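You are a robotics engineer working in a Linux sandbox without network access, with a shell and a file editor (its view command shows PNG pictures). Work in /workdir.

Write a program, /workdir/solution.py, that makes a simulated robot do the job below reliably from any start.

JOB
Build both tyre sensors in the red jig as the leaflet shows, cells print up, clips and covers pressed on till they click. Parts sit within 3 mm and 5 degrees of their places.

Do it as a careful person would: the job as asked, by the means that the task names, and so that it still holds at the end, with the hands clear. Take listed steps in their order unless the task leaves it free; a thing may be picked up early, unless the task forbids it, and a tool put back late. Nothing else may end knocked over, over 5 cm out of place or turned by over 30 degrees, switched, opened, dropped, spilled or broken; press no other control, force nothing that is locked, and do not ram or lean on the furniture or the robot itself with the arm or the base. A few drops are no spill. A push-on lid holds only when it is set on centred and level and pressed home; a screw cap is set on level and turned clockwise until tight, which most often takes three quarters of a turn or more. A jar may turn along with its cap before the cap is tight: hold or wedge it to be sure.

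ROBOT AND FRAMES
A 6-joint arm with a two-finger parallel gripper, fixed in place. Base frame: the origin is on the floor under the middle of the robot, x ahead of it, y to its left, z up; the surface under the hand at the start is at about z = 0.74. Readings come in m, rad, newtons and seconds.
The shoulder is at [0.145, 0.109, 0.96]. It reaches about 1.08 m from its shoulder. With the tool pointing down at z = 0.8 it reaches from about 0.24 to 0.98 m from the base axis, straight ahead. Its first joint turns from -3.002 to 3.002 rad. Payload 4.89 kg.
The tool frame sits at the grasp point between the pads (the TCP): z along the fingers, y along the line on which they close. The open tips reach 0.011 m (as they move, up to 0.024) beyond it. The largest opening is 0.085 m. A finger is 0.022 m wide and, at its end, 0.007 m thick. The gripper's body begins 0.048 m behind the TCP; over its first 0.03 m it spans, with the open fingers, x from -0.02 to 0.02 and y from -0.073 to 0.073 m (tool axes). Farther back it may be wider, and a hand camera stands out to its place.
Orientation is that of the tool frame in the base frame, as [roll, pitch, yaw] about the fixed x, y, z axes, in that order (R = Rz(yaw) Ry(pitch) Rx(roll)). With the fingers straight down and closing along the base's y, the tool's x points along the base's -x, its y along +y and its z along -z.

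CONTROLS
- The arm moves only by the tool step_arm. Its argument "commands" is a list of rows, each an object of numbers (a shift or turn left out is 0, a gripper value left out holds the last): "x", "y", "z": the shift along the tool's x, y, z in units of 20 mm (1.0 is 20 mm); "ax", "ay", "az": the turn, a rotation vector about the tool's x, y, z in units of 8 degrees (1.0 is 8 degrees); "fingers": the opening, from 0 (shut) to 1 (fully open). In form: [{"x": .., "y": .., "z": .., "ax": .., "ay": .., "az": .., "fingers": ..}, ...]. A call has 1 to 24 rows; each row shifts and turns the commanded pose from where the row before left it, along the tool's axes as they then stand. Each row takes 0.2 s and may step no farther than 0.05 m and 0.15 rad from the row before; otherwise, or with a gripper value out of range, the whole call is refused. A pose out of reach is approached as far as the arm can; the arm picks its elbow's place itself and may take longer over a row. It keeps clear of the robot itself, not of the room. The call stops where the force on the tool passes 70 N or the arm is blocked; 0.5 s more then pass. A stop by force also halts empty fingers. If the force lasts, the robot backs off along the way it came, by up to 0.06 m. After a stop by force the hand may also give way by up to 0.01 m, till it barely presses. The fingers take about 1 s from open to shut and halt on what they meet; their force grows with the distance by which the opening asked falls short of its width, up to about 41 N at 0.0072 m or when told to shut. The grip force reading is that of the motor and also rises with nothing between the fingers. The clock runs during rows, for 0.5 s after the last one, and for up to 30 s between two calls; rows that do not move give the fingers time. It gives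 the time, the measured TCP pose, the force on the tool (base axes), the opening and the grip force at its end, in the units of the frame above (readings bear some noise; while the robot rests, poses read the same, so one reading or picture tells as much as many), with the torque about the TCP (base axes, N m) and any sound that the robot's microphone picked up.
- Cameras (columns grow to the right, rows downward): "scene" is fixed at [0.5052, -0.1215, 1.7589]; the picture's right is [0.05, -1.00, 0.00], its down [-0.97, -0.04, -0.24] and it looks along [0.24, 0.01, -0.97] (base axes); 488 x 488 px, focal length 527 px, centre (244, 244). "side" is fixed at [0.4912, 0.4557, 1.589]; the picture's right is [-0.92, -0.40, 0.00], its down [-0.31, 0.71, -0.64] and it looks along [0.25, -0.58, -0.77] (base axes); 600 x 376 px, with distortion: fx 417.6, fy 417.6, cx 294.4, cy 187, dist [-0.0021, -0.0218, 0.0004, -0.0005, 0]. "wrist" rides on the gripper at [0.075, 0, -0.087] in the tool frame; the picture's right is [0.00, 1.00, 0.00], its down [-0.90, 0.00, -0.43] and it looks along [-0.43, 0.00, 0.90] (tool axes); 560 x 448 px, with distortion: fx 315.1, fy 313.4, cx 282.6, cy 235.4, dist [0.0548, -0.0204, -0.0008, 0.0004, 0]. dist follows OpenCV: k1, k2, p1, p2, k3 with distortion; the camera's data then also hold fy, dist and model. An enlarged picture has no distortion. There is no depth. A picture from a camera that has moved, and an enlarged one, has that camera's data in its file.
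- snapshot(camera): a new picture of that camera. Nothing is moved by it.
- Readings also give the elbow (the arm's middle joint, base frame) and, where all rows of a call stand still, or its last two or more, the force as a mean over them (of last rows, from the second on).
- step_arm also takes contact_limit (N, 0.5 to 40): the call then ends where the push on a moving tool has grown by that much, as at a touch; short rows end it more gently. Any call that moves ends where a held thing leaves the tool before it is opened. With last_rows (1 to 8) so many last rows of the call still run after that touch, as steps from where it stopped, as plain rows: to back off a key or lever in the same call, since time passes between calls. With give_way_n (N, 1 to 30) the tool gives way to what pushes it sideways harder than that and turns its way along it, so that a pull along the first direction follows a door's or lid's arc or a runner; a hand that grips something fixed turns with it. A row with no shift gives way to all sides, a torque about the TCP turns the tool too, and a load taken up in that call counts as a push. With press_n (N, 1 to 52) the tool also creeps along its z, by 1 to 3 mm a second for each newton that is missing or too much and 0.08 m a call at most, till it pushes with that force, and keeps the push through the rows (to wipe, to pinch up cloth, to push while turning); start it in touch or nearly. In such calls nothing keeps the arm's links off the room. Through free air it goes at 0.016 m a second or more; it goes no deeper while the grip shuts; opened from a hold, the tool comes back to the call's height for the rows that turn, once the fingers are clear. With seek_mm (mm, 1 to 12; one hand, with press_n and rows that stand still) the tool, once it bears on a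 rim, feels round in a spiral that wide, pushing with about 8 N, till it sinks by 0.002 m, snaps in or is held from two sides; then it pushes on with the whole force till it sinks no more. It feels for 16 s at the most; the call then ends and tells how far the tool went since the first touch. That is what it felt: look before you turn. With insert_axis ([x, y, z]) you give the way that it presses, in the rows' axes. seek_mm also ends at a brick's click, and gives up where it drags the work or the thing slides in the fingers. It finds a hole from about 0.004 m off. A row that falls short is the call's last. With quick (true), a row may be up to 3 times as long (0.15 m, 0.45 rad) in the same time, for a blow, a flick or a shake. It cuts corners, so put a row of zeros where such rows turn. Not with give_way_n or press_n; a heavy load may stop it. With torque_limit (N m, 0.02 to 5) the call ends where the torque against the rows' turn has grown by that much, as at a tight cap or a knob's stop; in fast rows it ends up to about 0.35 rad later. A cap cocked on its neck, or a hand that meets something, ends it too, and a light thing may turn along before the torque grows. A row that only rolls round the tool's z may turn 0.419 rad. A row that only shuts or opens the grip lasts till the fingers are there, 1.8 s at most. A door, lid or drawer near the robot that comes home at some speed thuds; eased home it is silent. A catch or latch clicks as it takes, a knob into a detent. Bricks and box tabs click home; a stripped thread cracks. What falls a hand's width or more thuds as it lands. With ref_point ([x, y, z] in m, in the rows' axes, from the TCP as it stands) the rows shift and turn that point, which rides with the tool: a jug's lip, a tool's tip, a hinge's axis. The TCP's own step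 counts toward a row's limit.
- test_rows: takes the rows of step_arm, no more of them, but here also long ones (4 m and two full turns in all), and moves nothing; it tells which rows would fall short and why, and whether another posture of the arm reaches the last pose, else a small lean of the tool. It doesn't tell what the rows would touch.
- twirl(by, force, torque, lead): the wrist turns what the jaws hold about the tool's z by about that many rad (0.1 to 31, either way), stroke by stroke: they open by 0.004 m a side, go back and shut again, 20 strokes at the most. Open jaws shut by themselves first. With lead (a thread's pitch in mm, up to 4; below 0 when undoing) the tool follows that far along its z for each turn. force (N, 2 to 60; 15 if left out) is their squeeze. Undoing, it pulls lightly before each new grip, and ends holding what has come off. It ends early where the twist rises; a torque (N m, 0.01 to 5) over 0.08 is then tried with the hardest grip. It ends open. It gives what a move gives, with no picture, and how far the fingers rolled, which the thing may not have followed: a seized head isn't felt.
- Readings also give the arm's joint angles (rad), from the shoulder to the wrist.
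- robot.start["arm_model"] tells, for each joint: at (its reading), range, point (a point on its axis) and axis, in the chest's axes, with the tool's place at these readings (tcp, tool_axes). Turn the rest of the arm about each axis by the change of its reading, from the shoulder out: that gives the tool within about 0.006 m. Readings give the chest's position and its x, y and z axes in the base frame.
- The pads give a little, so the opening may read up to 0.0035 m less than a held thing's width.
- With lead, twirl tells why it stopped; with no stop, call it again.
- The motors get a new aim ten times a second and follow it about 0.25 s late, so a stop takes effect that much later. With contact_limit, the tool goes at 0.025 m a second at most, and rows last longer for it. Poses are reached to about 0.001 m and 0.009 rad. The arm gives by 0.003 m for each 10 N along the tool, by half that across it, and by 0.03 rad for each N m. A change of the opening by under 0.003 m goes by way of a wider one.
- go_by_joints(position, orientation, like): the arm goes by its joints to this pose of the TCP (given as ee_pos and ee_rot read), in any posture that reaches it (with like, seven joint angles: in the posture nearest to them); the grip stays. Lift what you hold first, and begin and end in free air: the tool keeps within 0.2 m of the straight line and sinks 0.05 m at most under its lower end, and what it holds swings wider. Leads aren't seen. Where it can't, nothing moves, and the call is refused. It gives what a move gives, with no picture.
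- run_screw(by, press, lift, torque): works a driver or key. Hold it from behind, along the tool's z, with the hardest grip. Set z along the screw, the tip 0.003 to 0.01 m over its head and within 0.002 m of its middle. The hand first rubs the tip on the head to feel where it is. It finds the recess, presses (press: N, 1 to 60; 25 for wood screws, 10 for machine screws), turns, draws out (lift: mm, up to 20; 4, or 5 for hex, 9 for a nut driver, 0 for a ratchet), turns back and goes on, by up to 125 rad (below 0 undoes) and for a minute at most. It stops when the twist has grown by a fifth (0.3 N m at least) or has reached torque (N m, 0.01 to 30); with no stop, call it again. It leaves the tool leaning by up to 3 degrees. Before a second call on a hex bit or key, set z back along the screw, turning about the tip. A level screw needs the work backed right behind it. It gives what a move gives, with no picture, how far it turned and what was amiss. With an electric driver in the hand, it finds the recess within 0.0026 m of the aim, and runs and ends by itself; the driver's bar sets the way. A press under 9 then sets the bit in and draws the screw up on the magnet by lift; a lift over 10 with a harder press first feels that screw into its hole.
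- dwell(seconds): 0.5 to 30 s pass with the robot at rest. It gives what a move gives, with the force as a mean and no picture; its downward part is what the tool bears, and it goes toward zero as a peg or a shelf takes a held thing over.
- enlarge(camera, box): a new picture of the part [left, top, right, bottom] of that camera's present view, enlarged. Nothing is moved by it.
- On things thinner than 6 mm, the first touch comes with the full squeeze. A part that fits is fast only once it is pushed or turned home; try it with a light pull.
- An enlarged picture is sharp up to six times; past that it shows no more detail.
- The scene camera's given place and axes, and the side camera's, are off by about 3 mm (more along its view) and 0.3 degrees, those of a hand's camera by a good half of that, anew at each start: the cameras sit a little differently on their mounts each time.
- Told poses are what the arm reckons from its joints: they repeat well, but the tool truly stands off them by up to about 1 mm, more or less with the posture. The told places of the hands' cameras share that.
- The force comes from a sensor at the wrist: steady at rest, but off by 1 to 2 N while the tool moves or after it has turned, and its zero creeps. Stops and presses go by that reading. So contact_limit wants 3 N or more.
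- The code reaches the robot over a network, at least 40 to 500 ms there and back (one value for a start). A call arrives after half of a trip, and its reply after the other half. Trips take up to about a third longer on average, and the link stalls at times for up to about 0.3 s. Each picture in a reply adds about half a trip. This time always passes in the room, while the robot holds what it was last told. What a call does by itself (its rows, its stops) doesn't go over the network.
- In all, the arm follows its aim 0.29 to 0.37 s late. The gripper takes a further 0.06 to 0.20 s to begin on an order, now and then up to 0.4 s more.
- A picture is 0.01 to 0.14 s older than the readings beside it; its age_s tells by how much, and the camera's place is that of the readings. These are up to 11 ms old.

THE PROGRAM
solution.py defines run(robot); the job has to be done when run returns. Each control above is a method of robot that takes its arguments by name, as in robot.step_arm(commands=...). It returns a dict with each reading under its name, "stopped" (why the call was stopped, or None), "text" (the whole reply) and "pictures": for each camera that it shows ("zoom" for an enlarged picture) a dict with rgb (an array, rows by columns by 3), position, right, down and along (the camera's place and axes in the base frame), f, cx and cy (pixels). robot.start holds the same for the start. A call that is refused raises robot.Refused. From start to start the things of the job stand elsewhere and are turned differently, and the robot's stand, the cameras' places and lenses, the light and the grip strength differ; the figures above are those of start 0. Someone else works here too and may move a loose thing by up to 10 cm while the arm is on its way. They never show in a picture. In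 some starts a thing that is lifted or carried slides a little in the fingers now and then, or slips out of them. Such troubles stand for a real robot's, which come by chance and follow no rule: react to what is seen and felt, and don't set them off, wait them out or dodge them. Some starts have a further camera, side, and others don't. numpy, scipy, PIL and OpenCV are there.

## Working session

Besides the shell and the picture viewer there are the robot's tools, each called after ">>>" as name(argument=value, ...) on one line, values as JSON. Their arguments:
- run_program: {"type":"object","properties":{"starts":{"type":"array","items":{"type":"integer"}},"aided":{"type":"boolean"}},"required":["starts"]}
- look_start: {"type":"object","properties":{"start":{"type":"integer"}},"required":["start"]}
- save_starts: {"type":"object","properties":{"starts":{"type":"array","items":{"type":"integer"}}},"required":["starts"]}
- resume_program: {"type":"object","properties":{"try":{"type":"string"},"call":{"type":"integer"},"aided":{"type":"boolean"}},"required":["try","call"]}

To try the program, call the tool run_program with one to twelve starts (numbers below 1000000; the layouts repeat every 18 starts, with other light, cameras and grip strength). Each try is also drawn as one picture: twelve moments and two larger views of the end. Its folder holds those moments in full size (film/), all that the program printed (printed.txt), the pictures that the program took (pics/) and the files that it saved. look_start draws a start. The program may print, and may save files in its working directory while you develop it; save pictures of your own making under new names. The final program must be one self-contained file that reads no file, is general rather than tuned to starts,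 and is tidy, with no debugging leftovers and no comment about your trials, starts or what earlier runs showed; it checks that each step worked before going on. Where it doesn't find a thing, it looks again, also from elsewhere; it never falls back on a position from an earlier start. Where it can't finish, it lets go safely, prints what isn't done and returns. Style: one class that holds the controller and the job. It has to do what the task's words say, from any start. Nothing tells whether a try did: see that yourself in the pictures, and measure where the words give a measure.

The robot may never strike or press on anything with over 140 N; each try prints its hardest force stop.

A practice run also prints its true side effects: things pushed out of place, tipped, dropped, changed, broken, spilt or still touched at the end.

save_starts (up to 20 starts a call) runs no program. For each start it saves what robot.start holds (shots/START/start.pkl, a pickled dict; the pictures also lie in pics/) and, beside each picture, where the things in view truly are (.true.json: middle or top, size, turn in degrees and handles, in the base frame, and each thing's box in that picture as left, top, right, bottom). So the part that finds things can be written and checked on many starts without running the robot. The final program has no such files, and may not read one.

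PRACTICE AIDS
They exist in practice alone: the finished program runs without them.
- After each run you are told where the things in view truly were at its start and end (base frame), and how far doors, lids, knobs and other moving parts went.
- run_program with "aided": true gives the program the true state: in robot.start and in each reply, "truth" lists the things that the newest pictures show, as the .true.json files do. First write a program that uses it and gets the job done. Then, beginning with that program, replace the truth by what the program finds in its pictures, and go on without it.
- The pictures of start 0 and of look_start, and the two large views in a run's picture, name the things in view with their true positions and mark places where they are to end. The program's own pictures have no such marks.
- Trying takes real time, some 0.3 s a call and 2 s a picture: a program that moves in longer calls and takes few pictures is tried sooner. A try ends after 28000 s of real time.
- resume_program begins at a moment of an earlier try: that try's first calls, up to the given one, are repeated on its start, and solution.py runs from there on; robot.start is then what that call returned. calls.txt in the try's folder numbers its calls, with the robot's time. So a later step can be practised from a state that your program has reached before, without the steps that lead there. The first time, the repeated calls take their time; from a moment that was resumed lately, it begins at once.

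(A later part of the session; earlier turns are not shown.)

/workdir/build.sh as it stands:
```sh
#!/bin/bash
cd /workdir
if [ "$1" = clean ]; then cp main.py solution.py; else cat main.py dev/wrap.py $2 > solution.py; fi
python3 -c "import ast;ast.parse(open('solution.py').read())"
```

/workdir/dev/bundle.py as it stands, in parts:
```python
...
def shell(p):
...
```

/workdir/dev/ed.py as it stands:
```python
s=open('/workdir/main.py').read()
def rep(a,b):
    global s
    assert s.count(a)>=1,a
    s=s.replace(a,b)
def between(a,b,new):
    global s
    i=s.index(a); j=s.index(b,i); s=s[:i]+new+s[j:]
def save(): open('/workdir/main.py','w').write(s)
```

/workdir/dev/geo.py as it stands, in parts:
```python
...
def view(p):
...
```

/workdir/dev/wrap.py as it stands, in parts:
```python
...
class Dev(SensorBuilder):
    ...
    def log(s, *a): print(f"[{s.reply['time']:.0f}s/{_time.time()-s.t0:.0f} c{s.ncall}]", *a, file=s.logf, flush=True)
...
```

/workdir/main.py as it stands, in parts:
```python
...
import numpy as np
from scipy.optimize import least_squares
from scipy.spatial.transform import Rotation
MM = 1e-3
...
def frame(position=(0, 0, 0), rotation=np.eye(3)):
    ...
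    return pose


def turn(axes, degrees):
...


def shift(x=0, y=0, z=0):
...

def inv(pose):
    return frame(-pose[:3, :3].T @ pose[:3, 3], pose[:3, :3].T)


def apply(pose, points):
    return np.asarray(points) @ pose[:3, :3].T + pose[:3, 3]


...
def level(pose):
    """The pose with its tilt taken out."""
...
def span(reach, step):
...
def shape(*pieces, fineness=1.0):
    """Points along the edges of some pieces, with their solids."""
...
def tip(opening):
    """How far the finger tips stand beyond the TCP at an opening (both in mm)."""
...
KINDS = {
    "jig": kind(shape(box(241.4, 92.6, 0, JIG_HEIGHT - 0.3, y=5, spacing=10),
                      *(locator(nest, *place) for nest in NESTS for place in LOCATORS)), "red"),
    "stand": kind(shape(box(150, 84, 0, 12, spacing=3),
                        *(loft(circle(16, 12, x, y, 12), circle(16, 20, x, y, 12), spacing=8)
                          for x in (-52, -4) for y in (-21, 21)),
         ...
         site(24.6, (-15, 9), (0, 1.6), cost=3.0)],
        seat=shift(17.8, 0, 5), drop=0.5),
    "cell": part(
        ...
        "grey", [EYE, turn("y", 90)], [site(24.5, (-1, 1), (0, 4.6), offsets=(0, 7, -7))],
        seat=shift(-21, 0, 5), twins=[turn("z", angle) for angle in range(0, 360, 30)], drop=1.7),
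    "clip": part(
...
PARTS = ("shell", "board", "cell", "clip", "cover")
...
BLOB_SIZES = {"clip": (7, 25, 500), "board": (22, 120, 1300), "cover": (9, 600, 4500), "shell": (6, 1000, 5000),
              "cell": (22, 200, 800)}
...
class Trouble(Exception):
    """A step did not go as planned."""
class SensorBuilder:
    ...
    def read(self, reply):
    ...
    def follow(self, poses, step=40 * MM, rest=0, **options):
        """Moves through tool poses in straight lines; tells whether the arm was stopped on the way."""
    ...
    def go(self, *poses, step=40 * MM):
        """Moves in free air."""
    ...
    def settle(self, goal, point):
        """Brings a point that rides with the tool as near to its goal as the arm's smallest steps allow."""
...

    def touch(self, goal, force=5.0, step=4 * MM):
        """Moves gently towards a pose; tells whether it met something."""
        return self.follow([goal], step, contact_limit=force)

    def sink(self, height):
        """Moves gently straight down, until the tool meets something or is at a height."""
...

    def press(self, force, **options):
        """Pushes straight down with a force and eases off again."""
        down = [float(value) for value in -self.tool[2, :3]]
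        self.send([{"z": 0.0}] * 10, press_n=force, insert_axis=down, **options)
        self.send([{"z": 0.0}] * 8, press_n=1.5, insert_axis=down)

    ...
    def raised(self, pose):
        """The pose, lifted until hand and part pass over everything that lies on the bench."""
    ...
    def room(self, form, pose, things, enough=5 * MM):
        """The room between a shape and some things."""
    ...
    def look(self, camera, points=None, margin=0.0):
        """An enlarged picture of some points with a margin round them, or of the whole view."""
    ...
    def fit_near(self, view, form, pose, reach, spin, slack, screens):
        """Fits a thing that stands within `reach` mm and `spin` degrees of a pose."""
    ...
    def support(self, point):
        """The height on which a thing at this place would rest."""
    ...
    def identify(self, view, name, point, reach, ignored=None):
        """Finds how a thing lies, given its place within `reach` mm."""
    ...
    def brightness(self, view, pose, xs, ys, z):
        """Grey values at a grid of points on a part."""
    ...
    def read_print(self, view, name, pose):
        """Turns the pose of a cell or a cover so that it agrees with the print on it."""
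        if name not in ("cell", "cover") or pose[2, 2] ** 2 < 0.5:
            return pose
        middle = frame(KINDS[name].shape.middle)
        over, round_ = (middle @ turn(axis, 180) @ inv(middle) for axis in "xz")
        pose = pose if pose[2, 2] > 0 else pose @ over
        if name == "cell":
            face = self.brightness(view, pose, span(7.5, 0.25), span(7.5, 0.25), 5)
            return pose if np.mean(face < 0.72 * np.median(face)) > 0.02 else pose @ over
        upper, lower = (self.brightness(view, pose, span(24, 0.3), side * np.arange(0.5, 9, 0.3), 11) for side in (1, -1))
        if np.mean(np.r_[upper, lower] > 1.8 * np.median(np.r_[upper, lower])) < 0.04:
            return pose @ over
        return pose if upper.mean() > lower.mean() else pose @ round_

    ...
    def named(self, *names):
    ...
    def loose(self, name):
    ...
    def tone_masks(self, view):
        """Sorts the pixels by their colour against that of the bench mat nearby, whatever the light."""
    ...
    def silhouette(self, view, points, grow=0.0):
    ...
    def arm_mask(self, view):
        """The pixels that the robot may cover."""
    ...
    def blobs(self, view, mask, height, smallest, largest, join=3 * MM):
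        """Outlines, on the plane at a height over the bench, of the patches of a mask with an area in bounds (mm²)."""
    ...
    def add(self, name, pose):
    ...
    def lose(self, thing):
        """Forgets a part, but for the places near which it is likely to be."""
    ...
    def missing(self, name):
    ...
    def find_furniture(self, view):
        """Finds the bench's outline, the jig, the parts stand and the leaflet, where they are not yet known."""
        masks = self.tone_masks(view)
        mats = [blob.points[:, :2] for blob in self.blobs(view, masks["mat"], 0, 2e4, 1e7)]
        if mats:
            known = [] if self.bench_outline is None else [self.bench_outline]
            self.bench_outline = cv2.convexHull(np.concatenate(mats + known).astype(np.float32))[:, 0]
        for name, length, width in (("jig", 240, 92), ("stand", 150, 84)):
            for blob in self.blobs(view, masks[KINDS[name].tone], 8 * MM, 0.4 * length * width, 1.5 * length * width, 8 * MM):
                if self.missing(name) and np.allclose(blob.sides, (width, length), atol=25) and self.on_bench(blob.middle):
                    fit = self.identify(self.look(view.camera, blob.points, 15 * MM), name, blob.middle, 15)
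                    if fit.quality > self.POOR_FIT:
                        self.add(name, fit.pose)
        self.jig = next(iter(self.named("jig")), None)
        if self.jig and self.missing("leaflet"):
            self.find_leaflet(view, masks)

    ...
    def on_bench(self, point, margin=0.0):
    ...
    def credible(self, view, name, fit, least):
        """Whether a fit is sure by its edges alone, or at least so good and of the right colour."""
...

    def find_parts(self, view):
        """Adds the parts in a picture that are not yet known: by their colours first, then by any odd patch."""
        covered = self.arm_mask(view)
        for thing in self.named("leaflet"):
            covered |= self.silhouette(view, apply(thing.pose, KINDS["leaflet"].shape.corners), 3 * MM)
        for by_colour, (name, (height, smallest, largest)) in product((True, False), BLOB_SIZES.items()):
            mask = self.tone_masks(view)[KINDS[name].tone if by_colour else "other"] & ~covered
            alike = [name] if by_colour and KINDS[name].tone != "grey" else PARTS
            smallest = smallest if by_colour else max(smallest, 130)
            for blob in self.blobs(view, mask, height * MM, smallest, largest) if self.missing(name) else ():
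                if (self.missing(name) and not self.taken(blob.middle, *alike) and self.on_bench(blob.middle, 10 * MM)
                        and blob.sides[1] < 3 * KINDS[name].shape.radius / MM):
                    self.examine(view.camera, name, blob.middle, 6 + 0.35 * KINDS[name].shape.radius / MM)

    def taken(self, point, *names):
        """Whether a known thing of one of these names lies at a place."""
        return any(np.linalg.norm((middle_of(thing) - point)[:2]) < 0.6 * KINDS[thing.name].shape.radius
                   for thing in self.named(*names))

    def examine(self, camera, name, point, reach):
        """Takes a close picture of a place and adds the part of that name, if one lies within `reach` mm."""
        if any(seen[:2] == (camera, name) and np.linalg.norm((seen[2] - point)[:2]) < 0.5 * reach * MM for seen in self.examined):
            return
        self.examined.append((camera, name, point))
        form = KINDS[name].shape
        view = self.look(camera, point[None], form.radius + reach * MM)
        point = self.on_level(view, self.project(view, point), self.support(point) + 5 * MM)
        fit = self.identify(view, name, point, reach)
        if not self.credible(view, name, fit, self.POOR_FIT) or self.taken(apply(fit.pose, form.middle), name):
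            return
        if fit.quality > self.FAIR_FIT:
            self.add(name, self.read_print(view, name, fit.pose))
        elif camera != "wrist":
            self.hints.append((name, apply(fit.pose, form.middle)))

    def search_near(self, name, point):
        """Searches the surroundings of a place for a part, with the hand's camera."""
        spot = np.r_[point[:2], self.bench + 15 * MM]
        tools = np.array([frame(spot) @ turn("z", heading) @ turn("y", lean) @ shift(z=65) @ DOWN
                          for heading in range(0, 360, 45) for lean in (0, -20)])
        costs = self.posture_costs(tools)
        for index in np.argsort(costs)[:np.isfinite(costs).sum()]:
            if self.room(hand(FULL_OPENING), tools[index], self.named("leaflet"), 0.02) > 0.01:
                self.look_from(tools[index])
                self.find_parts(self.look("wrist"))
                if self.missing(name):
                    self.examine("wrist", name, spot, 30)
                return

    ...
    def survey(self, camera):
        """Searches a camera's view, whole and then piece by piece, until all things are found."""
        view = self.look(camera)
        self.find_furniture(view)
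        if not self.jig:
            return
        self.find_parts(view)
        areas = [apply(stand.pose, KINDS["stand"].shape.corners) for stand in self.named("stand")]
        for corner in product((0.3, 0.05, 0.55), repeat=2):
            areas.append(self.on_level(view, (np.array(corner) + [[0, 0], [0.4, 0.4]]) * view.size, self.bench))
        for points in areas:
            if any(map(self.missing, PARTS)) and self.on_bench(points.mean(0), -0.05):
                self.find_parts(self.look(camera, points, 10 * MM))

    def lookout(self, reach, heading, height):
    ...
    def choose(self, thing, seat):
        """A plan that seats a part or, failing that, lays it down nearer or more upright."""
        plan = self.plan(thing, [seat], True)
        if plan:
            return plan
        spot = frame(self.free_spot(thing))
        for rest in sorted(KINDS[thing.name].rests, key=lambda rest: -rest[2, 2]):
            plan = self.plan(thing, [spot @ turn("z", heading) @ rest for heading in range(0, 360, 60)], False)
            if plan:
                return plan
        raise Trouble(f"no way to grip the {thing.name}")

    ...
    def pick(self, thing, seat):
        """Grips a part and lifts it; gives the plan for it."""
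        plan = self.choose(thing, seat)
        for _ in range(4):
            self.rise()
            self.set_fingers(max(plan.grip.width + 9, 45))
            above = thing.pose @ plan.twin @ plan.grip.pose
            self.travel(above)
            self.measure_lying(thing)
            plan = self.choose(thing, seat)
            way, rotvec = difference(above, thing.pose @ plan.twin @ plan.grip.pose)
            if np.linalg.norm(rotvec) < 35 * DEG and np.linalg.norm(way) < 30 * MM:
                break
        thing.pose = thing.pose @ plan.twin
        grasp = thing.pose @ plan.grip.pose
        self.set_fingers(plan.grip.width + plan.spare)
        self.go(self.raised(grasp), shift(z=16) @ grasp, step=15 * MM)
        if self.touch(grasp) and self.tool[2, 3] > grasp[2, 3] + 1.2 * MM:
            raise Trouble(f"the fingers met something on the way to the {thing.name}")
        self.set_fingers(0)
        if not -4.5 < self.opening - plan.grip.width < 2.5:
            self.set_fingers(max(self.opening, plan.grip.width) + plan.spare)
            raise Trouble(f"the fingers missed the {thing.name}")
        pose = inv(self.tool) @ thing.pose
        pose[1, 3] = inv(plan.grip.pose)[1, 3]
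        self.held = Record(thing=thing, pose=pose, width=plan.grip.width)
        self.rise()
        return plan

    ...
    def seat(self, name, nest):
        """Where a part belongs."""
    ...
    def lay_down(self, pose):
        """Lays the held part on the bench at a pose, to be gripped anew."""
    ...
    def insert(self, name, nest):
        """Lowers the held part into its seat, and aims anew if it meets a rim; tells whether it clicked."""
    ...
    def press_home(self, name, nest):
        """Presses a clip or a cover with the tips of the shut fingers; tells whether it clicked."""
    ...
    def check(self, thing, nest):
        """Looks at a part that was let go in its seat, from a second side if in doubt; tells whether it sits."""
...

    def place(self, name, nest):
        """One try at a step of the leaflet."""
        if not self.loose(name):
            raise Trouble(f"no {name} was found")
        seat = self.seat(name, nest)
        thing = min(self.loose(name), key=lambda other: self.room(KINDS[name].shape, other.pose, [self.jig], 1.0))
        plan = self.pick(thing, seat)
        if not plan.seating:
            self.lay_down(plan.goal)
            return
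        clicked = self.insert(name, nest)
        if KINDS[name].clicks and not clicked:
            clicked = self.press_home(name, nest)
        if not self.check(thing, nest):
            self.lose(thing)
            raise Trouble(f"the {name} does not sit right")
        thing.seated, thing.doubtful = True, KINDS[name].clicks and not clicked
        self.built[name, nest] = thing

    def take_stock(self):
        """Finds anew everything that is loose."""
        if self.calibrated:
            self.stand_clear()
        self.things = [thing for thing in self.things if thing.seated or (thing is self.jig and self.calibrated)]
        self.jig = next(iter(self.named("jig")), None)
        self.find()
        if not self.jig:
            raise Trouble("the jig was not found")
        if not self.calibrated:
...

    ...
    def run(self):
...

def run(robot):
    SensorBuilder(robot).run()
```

```bash
cd /workdir && python3 - <<'E'
import sys; sys.path.insert(0,'dev')
from ed import *
import ed
between('''def inv(pose):''','''def apply(''','')
rep('''from scipy.optimize import''','''from numpy.linalg import inv
from scipy.optimize import''')
rep('''for angle in range(0, 360, 30)], drop=1.7),''','''for angle in range(0, 360, 30)], drop=2.6),''')
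rep('''seat=shift(17.8, 0, 5), drop=0.5),''','''seat=shift(17.3, 0, 5), drop=0.5),''')
# stand orientation
rep('''        """Turns the pose of a cell or a cover so that it agrees with the print on it."""
        if name not in ("cell", "cover") or pose[2, 2] ** 2 < 0.5:
            return pose
        middle = frame(KINDS[name].shape.middle)
        over, round_ = (middle @ turn(axis, 180) @ inv(middle) for axis in "xz")
''','''        """Turns a pose so that it agrees with the print on a cell or a cover, or with the slots in the stand."""
        if name not in ("cell", "cover", "stand") or pose[2, 2] ** 2 < 0.5:
            return pose
        middle = frame(KINDS[name].shape.middle)
        over, round_ = (middle @ turn(axis, 180) @ inv(middle) for axis in "xz")
        if name == "stand":
            ends = [self.brightness(view, pose, side * 54 + span(4, 0.5), (-23, -21, -19, 19, 21, 23), 12) for side in (1, -1)]
            return pose if np.percentile(ends[0], 15) < np.percentile(ends[1], 15) else pose @ round_
''')
rep('''                    fit = self.identify(self.look(view.camera, blob.points, 15 * MM), name, blob.middle, 15)
                    if fit.quality > self.POOR_FIT:
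                        self.add(name, fit.pose)''','''                    close = self.look(view.camera, blob.points, 15 * MM)
                    fit = self.identify(close, name, blob.middle, 15)
                    if fit.quality > self.POOR_FIT:
                        self.add(name, self.read_print(close, name, fit.pose))''')
between('''    def find_parts(self, view):''','''    def taken(''','''    def find_parts(self, view, by_colour=True):
        """Adds the parts in a picture that are not yet known, going by their colours or else by any odd patch."""
        covered = self.arm_mask(view)
        for thing in self.named("leaflet") if by_colour else self.named("leaflet", "jig"):
            covered |= self.silhouette(view, apply(thing.pose, KINDS[thing.name].shape.corners), 3 * MM)
        for name, (height, smallest, largest) in BLOB_SIZES.items():
            what = KINDS[name]
            mask = self.tone_masks(view)[what.tone if by_colour else "other"] & ~covered
            alike = [name] if by_colour and what.tone != "grey" else PARTS
            for blob in self.blobs(view, mask, height * MM, smallest if by_colour else max(smallest, 130), largest):
                if (self.missing(name) and not self.taken(blob.middle, *alike) and self.on_bench(blob.middle, 10 * MM)
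                        and blob.sides[1] < 3 * what.shape.radius / MM):
                    self.examine(view.camera, name, blob.middle, 6 + 0.35 * what.shape.radius / MM)

''')
between('''        if not self.credible(view, name, fit, self.POOR_FIT) or''','''    def search_near(''','''        if not self.credible(view, name, fit, self.POOR_FIT):
            return
        point = apply(fit.pose, form.middle)
        pose = self.read_print(view, name, fit.pose)
        if self.taken(point, name) or (name == "cover" and pose[2, 2] < 0 and self.is_shell(view, fit.pose)):
            return
        if fit.quality > self.FAIR_FIT:
            self.add(name, pose)
        elif camera != "wrist":
            self.hints.append((name, point))

    def is_shell(self, view, pose):
        """Whether the outline of a cover without print is that of a shell."""
        base = frame([*pose[:2, 3], self.support(pose[:3, 3])]) @ frame(rotation=level(pose)[:3, :3])
        fits = [self.fit_near(view, KINDS["shell"].shape, base @ turn("z", heading), 4, 2, (5, 5, 0.5, 0.5, 0.5, 5), view.screens)
                for heading in (0, 180)]
        return max(fit.quality for fit in fits) > self.FAIR_FIT

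''')
rep('''        for points in areas:
            if any(map(self.missing, PARTS)) and self.on_bench(points.mean(0), -0.05):
                self.find_parts(self.look(camera, points, 10 * MM))
''','''        pieces = []
        for points in areas:
            if any(map(self.missing, PARTS)) and self.on_bench(points.mean(0), -0.05):
                pieces.append(self.look(camera, points, 10 * MM))
                self.find_parts(pieces[-1])
        for piece in pieces:
            self.find_parts(piece, by_colour=False)
''')
# pick with settle
rep('''        self.go(self.raised(grasp), shift(z=16) @ grasp, step=15 * MM)
        if self.touch(grasp) and self.tool[2, 3] > grasp[2, 3] + 1.2 * MM:''','''        self.go(self.raised(grasp), shift(z=16) @ grasp, step=15 * MM)
        self.settle(shift(z=14) @ grasp, [0, 0, tip(plan.grip.width) * MM])
        if self.sink(grasp[2, 3] - 0.2 * MM, 5.0) and self.tool[2, 3] > grasp[2, 3] + 1.2 * MM:''')
between('''    def touch(self''','''    def press(self''','''    def sink(self, height, force=4.0):
        """Moves gently straight down to a height; tells whether the tool met something first."""
        return self.follow([frame([0, 0, height - self.tool[2, 3]]) @ self.tool], 2.5 * MM, contact_limit=force)

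''')
rep('''        """A plan that seats a part or, failing that, lays it down nearer or more upright."""
        plan = self.plan(thing, [seat], True)
        if plan:''','''        """A plan that seats a part or, without a seat or a way to it, lays it down in a better place."""
        plan = None if seat is None else self.plan(thing, [seat], True)
        if plan:''')
between('''    def place(self, name, nest):''','''    def take_stock(''','''    def under_valve(self, nest):
        """The loose parts that the valve of a shell in this nest would keep the fingers from."""
        valve = apply(self.seat("shell", nest), [0, 57 * MM, 0])
        return [thing for name in PARTS[1:] for thing in self.loose(name)
                if np.linalg.norm((apply(thing.pose, KINDS[name].shape.points) - valve)[:, :2], axis=1).min() < 30 * MM]

    def place(self, name, nest):
        """One try at a step of the leaflet; it may go into moving a part to where it can be gripped better."""
        if name == "shell" and self.under_valve(nest):
            self.lay_down(self.pick(self.under_valve(nest)[0], None).goal)
            return
        if not self.loose(name):
            raise Trouble(f"no {name} was found")
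        thing = min(self.loose(name), key=lambda other: self.room(KINDS[name].shape, other.pose, [self.jig], 1.0))
        plan = self.pick(thing, self.seat(name, nest))
        if not plan.seating:
            self.lay_down(plan.goal)
            return
        clicked = self.insert(name, nest)
        if KINDS[name].clicks and not clicked:
            clicked = self.press_home(name, nest)
        if not self.check(thing, nest):
            if not clicked:
                self.lose(thing)
                raise Trouble(f"the {name} does not sit right")
            thing.pose = self.seat(name, nest)
        thing.seated, thing.doubtful = True, KINDS[name].clicks and not clicked
        self.built[name, nest] = thing

''')
ed.save()
E
python3 - <<'E'
s=open('/workdir/dev/wrap.py').read()
i=s.index("    def touch(s"); j=s.index("def run(robot)")
s=s[:i]+'''    def read_print(s, view, name, pose):
        r = super().read_print(view, name, pose)
        if name == 'cell' and pose[2,2]**2 > .5:
            face = s.brightness(view, pose if pose[2,2] > 0 else pose@frame(KINDS[name].shape.middle)@turn('x',180)@inv(frame(KINDS[name].shape.middle)), span(7.5, 0.25), span(7.5, 0.25), 5); s.log('print', view.camera, view.id, round(float(np.mean(face < 0.72*np.median(face))),3), r[2,2] > 0)
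        return r
'''+s[j:]
open('/workdir/dev/wrap.py','w').write(s)
E
grep -n "self.touch" main.py; ./build.sh dev
```

```text
(no output)
```

>>> run_program(starts=[4,5,6,8,12,17])

```text
start 4: the program ran to its end; ended at 560 s after 276 calls; force stops 0; side effects: none; picture: runs/017_start4/film.png
truly, at the start (base frame, m): sensor shell middle [0.778, 0.14, 0.752], turned 53.0 degrees; radio board middle [0.614, -0.236, 0.764], turned -89.0 degrees; button cell middle [0.612, -0.188, 0.762], turned -89.0 degrees; sensor shell middle [0.67, 0.294, 0.752], turned -42.0 degrees; radio board middle [0.656, -0.235, 0.764], turned -89.0 degrees; button cell middle [0.654, -0.187, 0.762], turned -89.0 degrees; contact clip middle [0.794, -0.17, 0.742], turned -178.0 degrees; snap cover middle [0.563, -0.035, 0.746], turned -74.0 degrees; contact clip middle [0.602, -0.125, 0.742], turned 114.0 degrees; snap cover middle [0.557, 0.076, 0.746], turned 20.0 degrees; small parts stand middle [0.635, -0.239, 0.75], turned -89.0 degrees
truly, at the end (base frame, m): sensor shell middle [0.724, 0.056, 0.764], turned -90.0 degrees; radio board middle [0.701, -0.073, 0.761], turned -90.0 degrees; button cell middle [0.701, -0.035, 0.759], turned -149.0 degrees; sensor shell middle [0.724, -0.057, 0.764], turned -90.0 degrees; radio board middle [0.701, 0.038, 0.761], turned -91.0 degrees; button cell middle [0.701, 0.077, 0.759], turned -150.0 degrees; contact clip middle [0.701, 0.068, 0.76], turned -91.0 degrees; snap cover middle [0.7, -0.057, 0.763], turned -90.0 degrees; contact clip middle [0.7, -0.045, 0.76], turned -90.0 degrees; snap cover middle [0.701, 0.056, 0.763], turned -90.0 degrees; small parts stand middle [0.635, -0.239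, 0.75], turned -89.0 degrees
shell 2: the shell left the fingers
Both sensors are built.

start 5: the program ran to its end; ended at 403 s after 251 calls; force stops 0; side effects: none; picture: runs/017_start5/film.png
truly, at the start (base frame, m): sensor shell middle [0.948, 0.181, 0.752], turned 82.0 degrees; radio board middle [0.676, -0.258, 0.764], turned -87.0 degrees; button cell middle [0.674, -0.21, 0.762], turned -87.0 degrees; sensor shell middle [0.666, 0.15, 0.752], turned 61.0 degrees; radio board middle [0.718, -0.256, 0.764], turned -87.0 degrees; button cell middle [0.716, -0.208, 0.762], turned -87.0 degrees; contact clip middle [0.809, -0.387, 0.742], turned 172.0 degrees; snap cover middle [0.793, 0.14, 0.746], turned -131.0 degrees; contact clip middle [0.891, -0.179, 0.742], turned -124.0 degrees; snap cover middle [0.655, 0.041, 0.746], turned -169.0 degrees; small parts stand middle [0.698, -0.261, 0.75], turned -87.0 degrees
truly, at the end (base frame, m): sensor shell middle [0.824, -0.156, 0.764], turned -90.0 degrees; radio board middle [0.8, -0.174, 0.761], turned -90.0 degrees; button cell middle [0.8, -0.135, 0.759], turned -148.0 degrees; sensor shell middle [0.823, -0.044, 0.764], turned -90.0 degrees; radio board middle [0.799, -0.062, 0.761], turned -90.0 degrees; button cell middle [0.799, -0.023, 0.759], turned -149.0 degrees; contact clip middle [0.801, -0.145, 0.76], turned -92.0 degrees; snap cover middle [0.8, -0.156, 0.763], turned -90.0 degrees; contact clip middle [0.8, -0.032, 0.76], turned -90.0 degrees; snap cover middle [0.8, -0.044, 0.763], turned -90.0 degrees; small parts stand middle [0.698, -0.261, 0.75], turned -87.0 degrees
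Both sensors are built.

start 6: the program ran to its end; ended at 357 s after 278 calls; force stops 0; side effects: none; picture: runs/017_start6/film.png
truly, at the start (base frame, m): sensor shell middle [0.892, 0.014, 0.752], turned -81.0 degrees; radio board middle [0.683, -0.366, 0.764], turned -68.0 degrees; button cell middle [0.665, -0.322, 0.762], turned -68.0 degrees; sensor shell middle [0.821, 0.158, 0.752], turned -53.0 degrees; radio board middle [0.722, -0.35, 0.764], turned -68.0 degrees; button cell middle [0.704, -0.306, 0.762], turned -68.0 degrees; contact clip middle [0.876, -0.314, 0.742], turned 164.0 degrees; snap cover middle [0.681, -0.035, 0.746], turned -18.0 degrees; contact clip middle [0.676, -0.234, 0.742], turned -93.0 degrees; snap cover middle [0.687, 0.071, 0.746], turned -111.0 degrees
truly, at the end (base frame, m): sensor shell middle [0.824, -0.094, 0.764], turned -90.0 degrees; radio board middle [0.683, -0.366, 0.764], turned -68.0 degrees; button cell middle [0.665, -0.322, 0.762], turned -68.0 degrees; sensor shell middle [0.824, -0.206, 0.764], turned -90.0 degrees; radio board middle [0.779, -0.179, 0.761], turned -105.0 degrees; button cell middle [0.704, -0.306, 0.762], turned -68.0 degrees; contact clip middle [0.876, -0.314, 0.742], turned 164.0 degrees; snap cover middle [0.681, -0.035, 0.746], turned -18.0 degrees; contact clip middle [0.676, -0.234, 0.742], turned -93.0 degrees; snap cover middle [0.687, 0.071, 0.746], turned -111.0 degrees; small parts stand middle [0.704, -0.362, 0.75], turned -68.0 degrees
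shell 1: the shell left the fingers
board 1: the board left the fingers
board 1: out of sight
board 1: out of sight
board 1: out of sight
board 1: out of sight
board 1: out of sight
board 1: out of sight
board 1: out of sight
board 1: out of sight
Not done: board 1, cell 1, clip 1, cover 1, board 2, cell 2, clip 2, cover 2

start 8: the program ran to its end; ended at 531 s after 340 calls; force stops 0; side effects: none; picture: runs/017_start8/film.png
truly, at the start (base frame, m): sensor shell middle [0.825, 0.269, 0.752], turned 115.0 degrees; radio board middle [0.79, -0.301, 0.764], turned -99.0 degrees; button cell middle [0.798, -0.254, 0.762], turned -99.0 degrees; sensor shell middle [1.07, 0.272, 0.752], turned 25.0 degrees; radio board middle [0.831, -0.308, 0.764], turned -99.0 degrees; button cell middle [0.839, -0.261, 0.762], turned -99.0 degrees; contact clip middle [0.811, -0.14, 0.742], turned -91.0 degrees; snap cover middle [0.795, 0.139, 0.746], turned 33.0 degrees; contact clip middle [0.781, -0.051, 0.742], turned 161.0 degrees; snap cover middle [0.759, 0.045, 0.746], turned 3.0 degrees; small parts stand middle [0.81, -0.308, 0.75], turned -99.0 degrees
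truly, at the end (base frame, m): sensor shell middle [0.924, -0.106, 0.764], turned -90.0 degrees; radio board middle [0.9, -0.011, 0.761], turned -90.0 degrees; button cell middle [0.9, 0.027, 0.759], turned -158.0 degrees; sensor shell middle [0.924, 0.006, 0.764], turned -89.0 degrees; radio board middle [0.9, -0.124, 0.761], turned -90.0 degrees; button cell middle [0.9, -0.085, 0.759], turned -155.0 degrees; contact clip middle [0.9, 0.017, 0.76], turned -90.0 degrees; snap cover middle [0.9, 0.006, 0.763], turned -89.0 degrees; contact clip middle [0.9, -0.094, 0.76], turned -89.0 degrees; snap cover middle [0.9, -0.106, 0.763], turned -90.0 degrees
shell 1: the fingers missed the shell
shell 1: the shell left the fingers
Both sensors are built.

start 12: the program ran to its end; ended at 710 s after 387 calls; force stops 0; side effects: none; picture: runs/017_start12/film.png
truly, at the start (base frame, m): sensor shell middle [0.903, 0.134, 0.752], turned -117.0 degrees; radio board middle [0.841, -0.324, 0.764], turned -75.0 degrees; button cell middle [0.829, -0.277, 0.762], turned -75.0 degrees; sensor shell middle [0.607, 0.177, 0.752], turned 75.0 degrees; radio board middle [0.882, -0.313, 0.764], turned -75.0 degrees; button cell middle [0.87, -0.267, 0.762], turned -75.0 degrees; contact clip middle [0.708, -0.258, 0.742], turned -20.0 degrees; snap cover middle [0.67, -0.123, 0.746], turned 46.0 degrees; contact clip middle [0.746, -0.222, 0.751], turned -31.0 degrees; snap cover middle [0.759, 0.314, 0.746], turned 74.0 degrees
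truly, at the end (base frame, m): sensor shell middle [0.824, -0.044, 0.764], turned -90.0 degrees; radio board middle [0.8, -0.173, 0.761], turned -90.0 degrees; button cell middle [0.801, -0.135, 0.759], turned -136.0 degrees; sensor shell middle [0.824, -0.156, 0.764], turned -90.0 degrees; radio board middle [0.801, -0.061, 0.761], turned -90.0 degrees; button cell middle [0.801, -0.023, 0.759], turned -135.0 degrees; contact clip middle [0.8, -0.032, 0.76], turned -89.0 degrees; snap cover middle [0.8, -0.044, 0.763], turned -90.0 degrees; contact clip middle [0.66, -0.36, 0.751], turned -60.0 degrees; snap cover middle [0.759, 0.314, 0.746], turned 74.0 degrees
solution.py:1193: UserWarning: Gimbal lock detected. Setting third angle to zero since it is not possible to uniquely determine all angles.
  plan = self.choose(thing, seat)
clip 1: no way to grip the clip
clip 1: no way to grip the clip
solution.py:1200: UserWarning: Gimbal lock detected. Setting third angle to zero since it is not possible to uniquely determine all angles.
  plan = self.choose(thing, seat)
Not done: clip 2, cover 2

start 17: the program ran to its end; ended at 533 s after 258 calls; force stops 0; side effects: none; picture: runs/017_start17/film.png
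truly, at the start (base frame, m): sensor shell middle [0.791, 0.329, 0.752], turned -126.0 degrees; radio board middle [0.704, -0.259, 0.764], turned -52.0 degrees; button cell middle [0.674, -0.222, 0.762], turned -52.0 degrees; sensor shell middle [1.019, 0.274, 0.752], turned 66.0 degrees; radio board middle [0.737, -0.233, 0.764], turned -52.0 degrees; button cell middle [0.707, -0.196, 0.762], turned -52.0 degrees; contact clip middle [0.761, -0.071, 0.742], turned -28.0 degrees; snap cover middle [0.953, 0.029, 0.746], turned -132.0 degrees; contact clip middle [0.853, -0.211, 0.742], turned 69.0 degrees; snap cover middle [0.839, 0.219, 0.746], turned 151.0 degrees; small parts stand middle [0.723, -0.25, 0.75], turned -52.0 degrees
truly, at the end (base frame, m): sensor shell middle [0.874, -0.056, 0.764], turned -90.0 degrees; radio board middle [0.85, -0.073, 0.761], turned -89.0 degrees; button cell middle [0.85, -0.035, 0.759], turned -115.0 degrees; sensor shell middle [0.873, 0.056, 0.764], turned -90.0 degrees; radio board middle [0.849, 0.038, 0.761], turned -90.0 degrees; button cell middle [0.849, 0.077, 0.759], turned -114.0 degrees; contact clip middle [0.849, 0.067, 0.76], turned -90.0 degrees; snap cover middle [0.85, 0.056, 0.763], turned -90.0 degrees; contact clip middle [0.85, -0.044, 0.76], turned -90.0 degrees; snap cover middle [0.85, -0.056, 0.763], turned -90.0 degrees
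Both sensors are built.
```

```bash
cd /workdir
cat > lg.sh <<'E'
#!/bin/bash
# lg.sh run start from to [width] [exclude]
awk -v a=$3 -v b=$4 '{match($0,/ c[0-9]+\]/); c=substr($0,RSTART+2,RLENGTH-3)+0} c>=a&&c<=b' /workdir/runs/$1_start$2/log.txt | grep -Ev "${6:-coverage}" | sed -E 's/^\[[0-9]+s\/[0-9]+ //; s/ +/ /g' | cut -c1-${5:-170}
E
chmod +x lg.sh; ./sm.sh 017 150 | sed -E 's/ +/ /g'
```

```text
## 017_start12 [710s/827 c387] mv 12
[130s/172 c68] plan board REGRASP [ 700.1 -379.9 748.4][180. 0. -60.] w 24.6 tip [-2.9 0. 3.8][ 0. -2. -180.] spare 9 cost -2.2 t 4.0
[206s/263 c115] plan clip REGRASP [ 659.1 -358.2 743.3][60. 90. 0.] w 16 tip [ 1.8 0. 11.5][ 0. 89. 0.] spare 3 cost -0.8 t 5.1
[215s/276 c118] TROUBLE no way to grip the clip
[227s/321 c129] plan clip REGRASP [ 659.1 -358.2 743.3][60. 90. 0.] w 16 tip [ 1.8 0. 11.5][ 0. 89. 0.] spare 3 cost -0.8 t 6.1
[253s/334 c132] TROUBLE no way to grip the clip
[264s/376 c143] plan clip REGRASP [ 659.1 -358.2 743.3][60. 90. 0.] w 16 tip [ 1.8 0. 11.5][ 0. 89. 0.] spare 3 cost -0.8 t 4.2
[291s/391 c146] plan clip REGRASP [ 659.1 -358.2 743.3][60. 90. 0.] w 16 tip [ 0.4 0. 11.6][180. 78. 180.] spare 3 cost 0.7 t 6.0
[398s/516 c204] plan board REGRASP [ 660.1 -239.9 748.4][180. 0. -60.] w 24.6 tip [-2.9 0. 3.8][ 0. -2. -180.] spare 9 cost -2.2 t 5.4
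[471s/593 c248] plan clip REGRASP [ 659.1 -358.2 743.3][60. 90. 0.] w 16 tip [1.9 0. 4. ][ 0. 89. 0.] spare 9 cost -5.5 t 1.5
[477s/600 c251] plan clip REGRASP [ 659.1 -358.2 743.3][60. 90. 0.] w 16 tip [1.9 0. 4. ][ 0. 89. 0.] spare 9 cost -5.5 t 1.4
[498s/620 c263] plan clip REGRASP [ 659.1 -358.2 743.3][60. 90. 0.] w 16 tip [1.9 0. 4. ][ 0. 89. 0.] spare 9 cost -5.5 t 2.1
[503s/626 c266] plan clip REGRASP [ 659.1 -358.2 743.3][60. 90. 0.] w 16 tip [1.9 0. 4. ][ 0. 89. 0.] spare 9 cost -5.5 t 1.4
[522s/645 c277] plan clip REGRASP [ 659.1 -358.2 743.3][60. 90. 0.] w 16 tip [1.9 0. 4. ][ 0. 89. 0.] spare 9 cost -5.5 t 1.5
[526s/650 c280] plan clip REGRASP [ 659.1 -358.2 743.3][60. 90. 0.] w 16 tip [1.9 0. 4. ][ 0. 89. 0.] spare 9 cost -5.5 t 1.4
[550s/672 c294] plan clip REGRASP [ 659.1 -358.2 743.3][60. 90. 0.] w 16 tip [1.9 0. 4. ][ 0. 89. 0.] spare 9 cost -5.5 t 1.8
[554s/678 c297] plan clip REGRASP [ 659.1 -358.2 743.3][60. 90. 0.] w 16 tip [1.9 0. 4. ][ 0. 89. 0.] spare 9 cost -5.5 t 1.7
[574s/697 c308] plan clip REGRASP [ 659.1 -358.2 743.3][60. 90. 0.] w 16 tip [1.9 0. 4. ][ 0. 89. 0.] spare 9 cost -5.5 t 1.6
[578s/702 c311] plan clip REGRASP [ 659.1 -358.2 743.3][60. 90. 0.] w 16 tip [1.9 0. 4. ][ 0. 89. 0.] spare 9 cost -5.5 t 1.4
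[599s/722 c323] plan clip REGRASP [ 659.1 -358.2 743.3][60. 90. 0.] w 16 tip [1.9 0. 4. ][ 0. 89. 0.] spare 9 cost -5.5 t 1.7
[604s/728 c326] plan clip REGRASP [ 659.1 -358.2 743.3][60. 90. 0.] w 16 tip [1.9 0. 4. ][ 0. 89. 0.] spare 9 cost -5.5 t 1.9
[626s/750 c339] plan clip REGRASP [ 659.1 -358.2 743.3][60. 90. 0.] w 16 tip [1.9 0. 4. ][ 0. 89. 0.] spare 9 cost -5.5 t 1.7
[631s/755 c342] plan clip REGRASP [ 659.1 -358.2 743.3][60. 90. 0.] w 16 tip [1.9 0. 4. ][ 0. 89. 0.] spare 9 cost -5.5 t 1.3
[653s/775 c355] plan clip REGRASP [ 659.1 -358.2 743.3][60. 90. 0.] w 16 tip [1.9 0. 4. ][ 0. 89. 0.] spare 9 cost -5.5 t 1.4
[658s/780 c358] plan clip REGRASP [ 659.1 -358.2 743.3][60. 90. 0.] w 16 tip [1.9 0. 4. ][ 0. 89. 0.] spare 9 cost -5.5 t 1.4
[680s/801 c371] plan clip REGRASP [ 659.1 -358.2 743.3][60. 90. 0.] w 16 tip [1.9 0. 4. ][ 0. 89. 0.] spare 9 cost -5.5 t 1.7
[684s/807 c374] plan clip REGRASP [ 659.1 -358.2 743.3][60. 90. 0.] w 16 tip [1.9 0. 4. ][ 0. 89. 0.] spare 9 cost -5.5 t 1.4
 held board c88 v30 q 0.96 [ 0.49 -0.05 0.04] [ 0.11 -3.3 -0.05]
 held cover c192 v63 q 0.94 [0.47 0.7 1.34] [-0.83 -0.29 0.18]
 sh0:0.89/0.5 sh1:0.9/0.1 bo0:0.92/0.4 ce0:0.87/0.3 cl0:0.97/0.1 co0:0.98/0.1 bo1:0.92/0.3 ce1:0.8/1.0 snaps 2
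## 017_start17 [533s/591 c258] mv 19
[62s/91 c27] plan shell REGRASP [740.3 171.7 738.9][ 0. 0. 120.] w 15 tip [-0. 23.3 6.2][180. 26. 90.] spare 9 cost -3.0 t 2.5
[72s/101 c30] plan shell REGRASP [740.3 171.7 738.9][ 0. 0. 120.] w 15 tip [-0. 23.3 6.2][180. 26. 90.] spare 9 cost -3.1 t 1.7
[346s/392 c168] plan board REGRASP [ 580.1 -300. 747.5][180. 0. -60.] w 24.6 tip [-2.9 0. 3.8][ 0. -2. -180.] spare 9 cost -2.3 t 4.2
 held clip c135 v38 q 0.95 [ 0.14 0.36 -0.44] [-0.09 2.6 0.42]
 sh0:0.89/0.2 sh1:0.88/0.4 bo0:0.94/0.2 ce0:0.96/0.7 cl0:0.99/0.1 co0:0.99/0.1 bo1:0.93/0.5 ce1:0.83/0.7 cl1:1.0/0.1 co1:0.99/0.1 snaps 4
## 017_start4 [560s/626 c276] mv 16
[116s/135 c54] TROUBLE the shell left the fingers
[411s/466 c203] mv 10 {'press_n': 8.0, 'seek_mm': 3} [702. -71.9 785.2] err [ 0.6 1.7 -2.7] 1.11 F [-0.6, -0.5, 0.0] op 13.9 the tool went since 
 held clip c241 v67 q 0.92 [ 0.26 -0.46 -0.41] [-0.01 2.28 0.14]
 sh0:0.87/0.2 sh1:0.88/0.4 bo0:0.92/0.8 ce0:0.95/0.4 cl0:1.0/0.1 co0:0.99/0.2 bo1:0.91/0.7 ce1:0.86/0.3 cl1:1.0/0.2 co1:0.99/0.2 snaps 4
## 017_start5 [403s/494 c251] mv 17
 held clip c220 v66 q 0.96 [ 0.14 0.19 -0.52] [0.29 2.96 0.68]
 sh0:0.87/0.3 sh1:0.89/0.4 bo0:0.92/0.2 ce0:0.82/0.2 cl0:0.97/0.2 co0:0.98/0.1 bo1:0.93/0.4 ce1:0.84/0.8 cl1:0.95/0.3 co1:0.99/0.3 snaps 4
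## 017_start6 [357s/569 c278] mv 2 
[71s/97 c39] TROUBLE the shell left the fingers
[185s/226 c108] TROUBLE the board left the fingers
 held shell c37 v20 q 0.8 [ 0.14 0.28 -1.97] [ 3.51 -0.09 -0.01]
 sh0:0.86/0.3 sh1:0.89/0.1 snaps 0
## 017_start8 [531s/647 c340] mv 20
[70s/105 c44] TROUBLE the fingers missed the shell
[130s/183 c83] TROUBLE the shell left the fingers
 held shell c121 v76 q 0.76 [-0.05 0.28 -1.06] [ 0.27 -3.83 0.02]
 held clip c214 v93 q 0.93 [-0.23 0.2 -0.4 ] [-0.03 2.08 0.16]
 sh0:0.84/0.4 sh1:0.84/0.2 bo0:0.94/0.2 ce0:0.82/0.6 cl0:0.97/0.2 co0:0.98/0.2 bo1:0.94/0.2 ce1:0.82/0.6 cl1:0.98/0.1 co1:0.96/0.2 snaps 4
```

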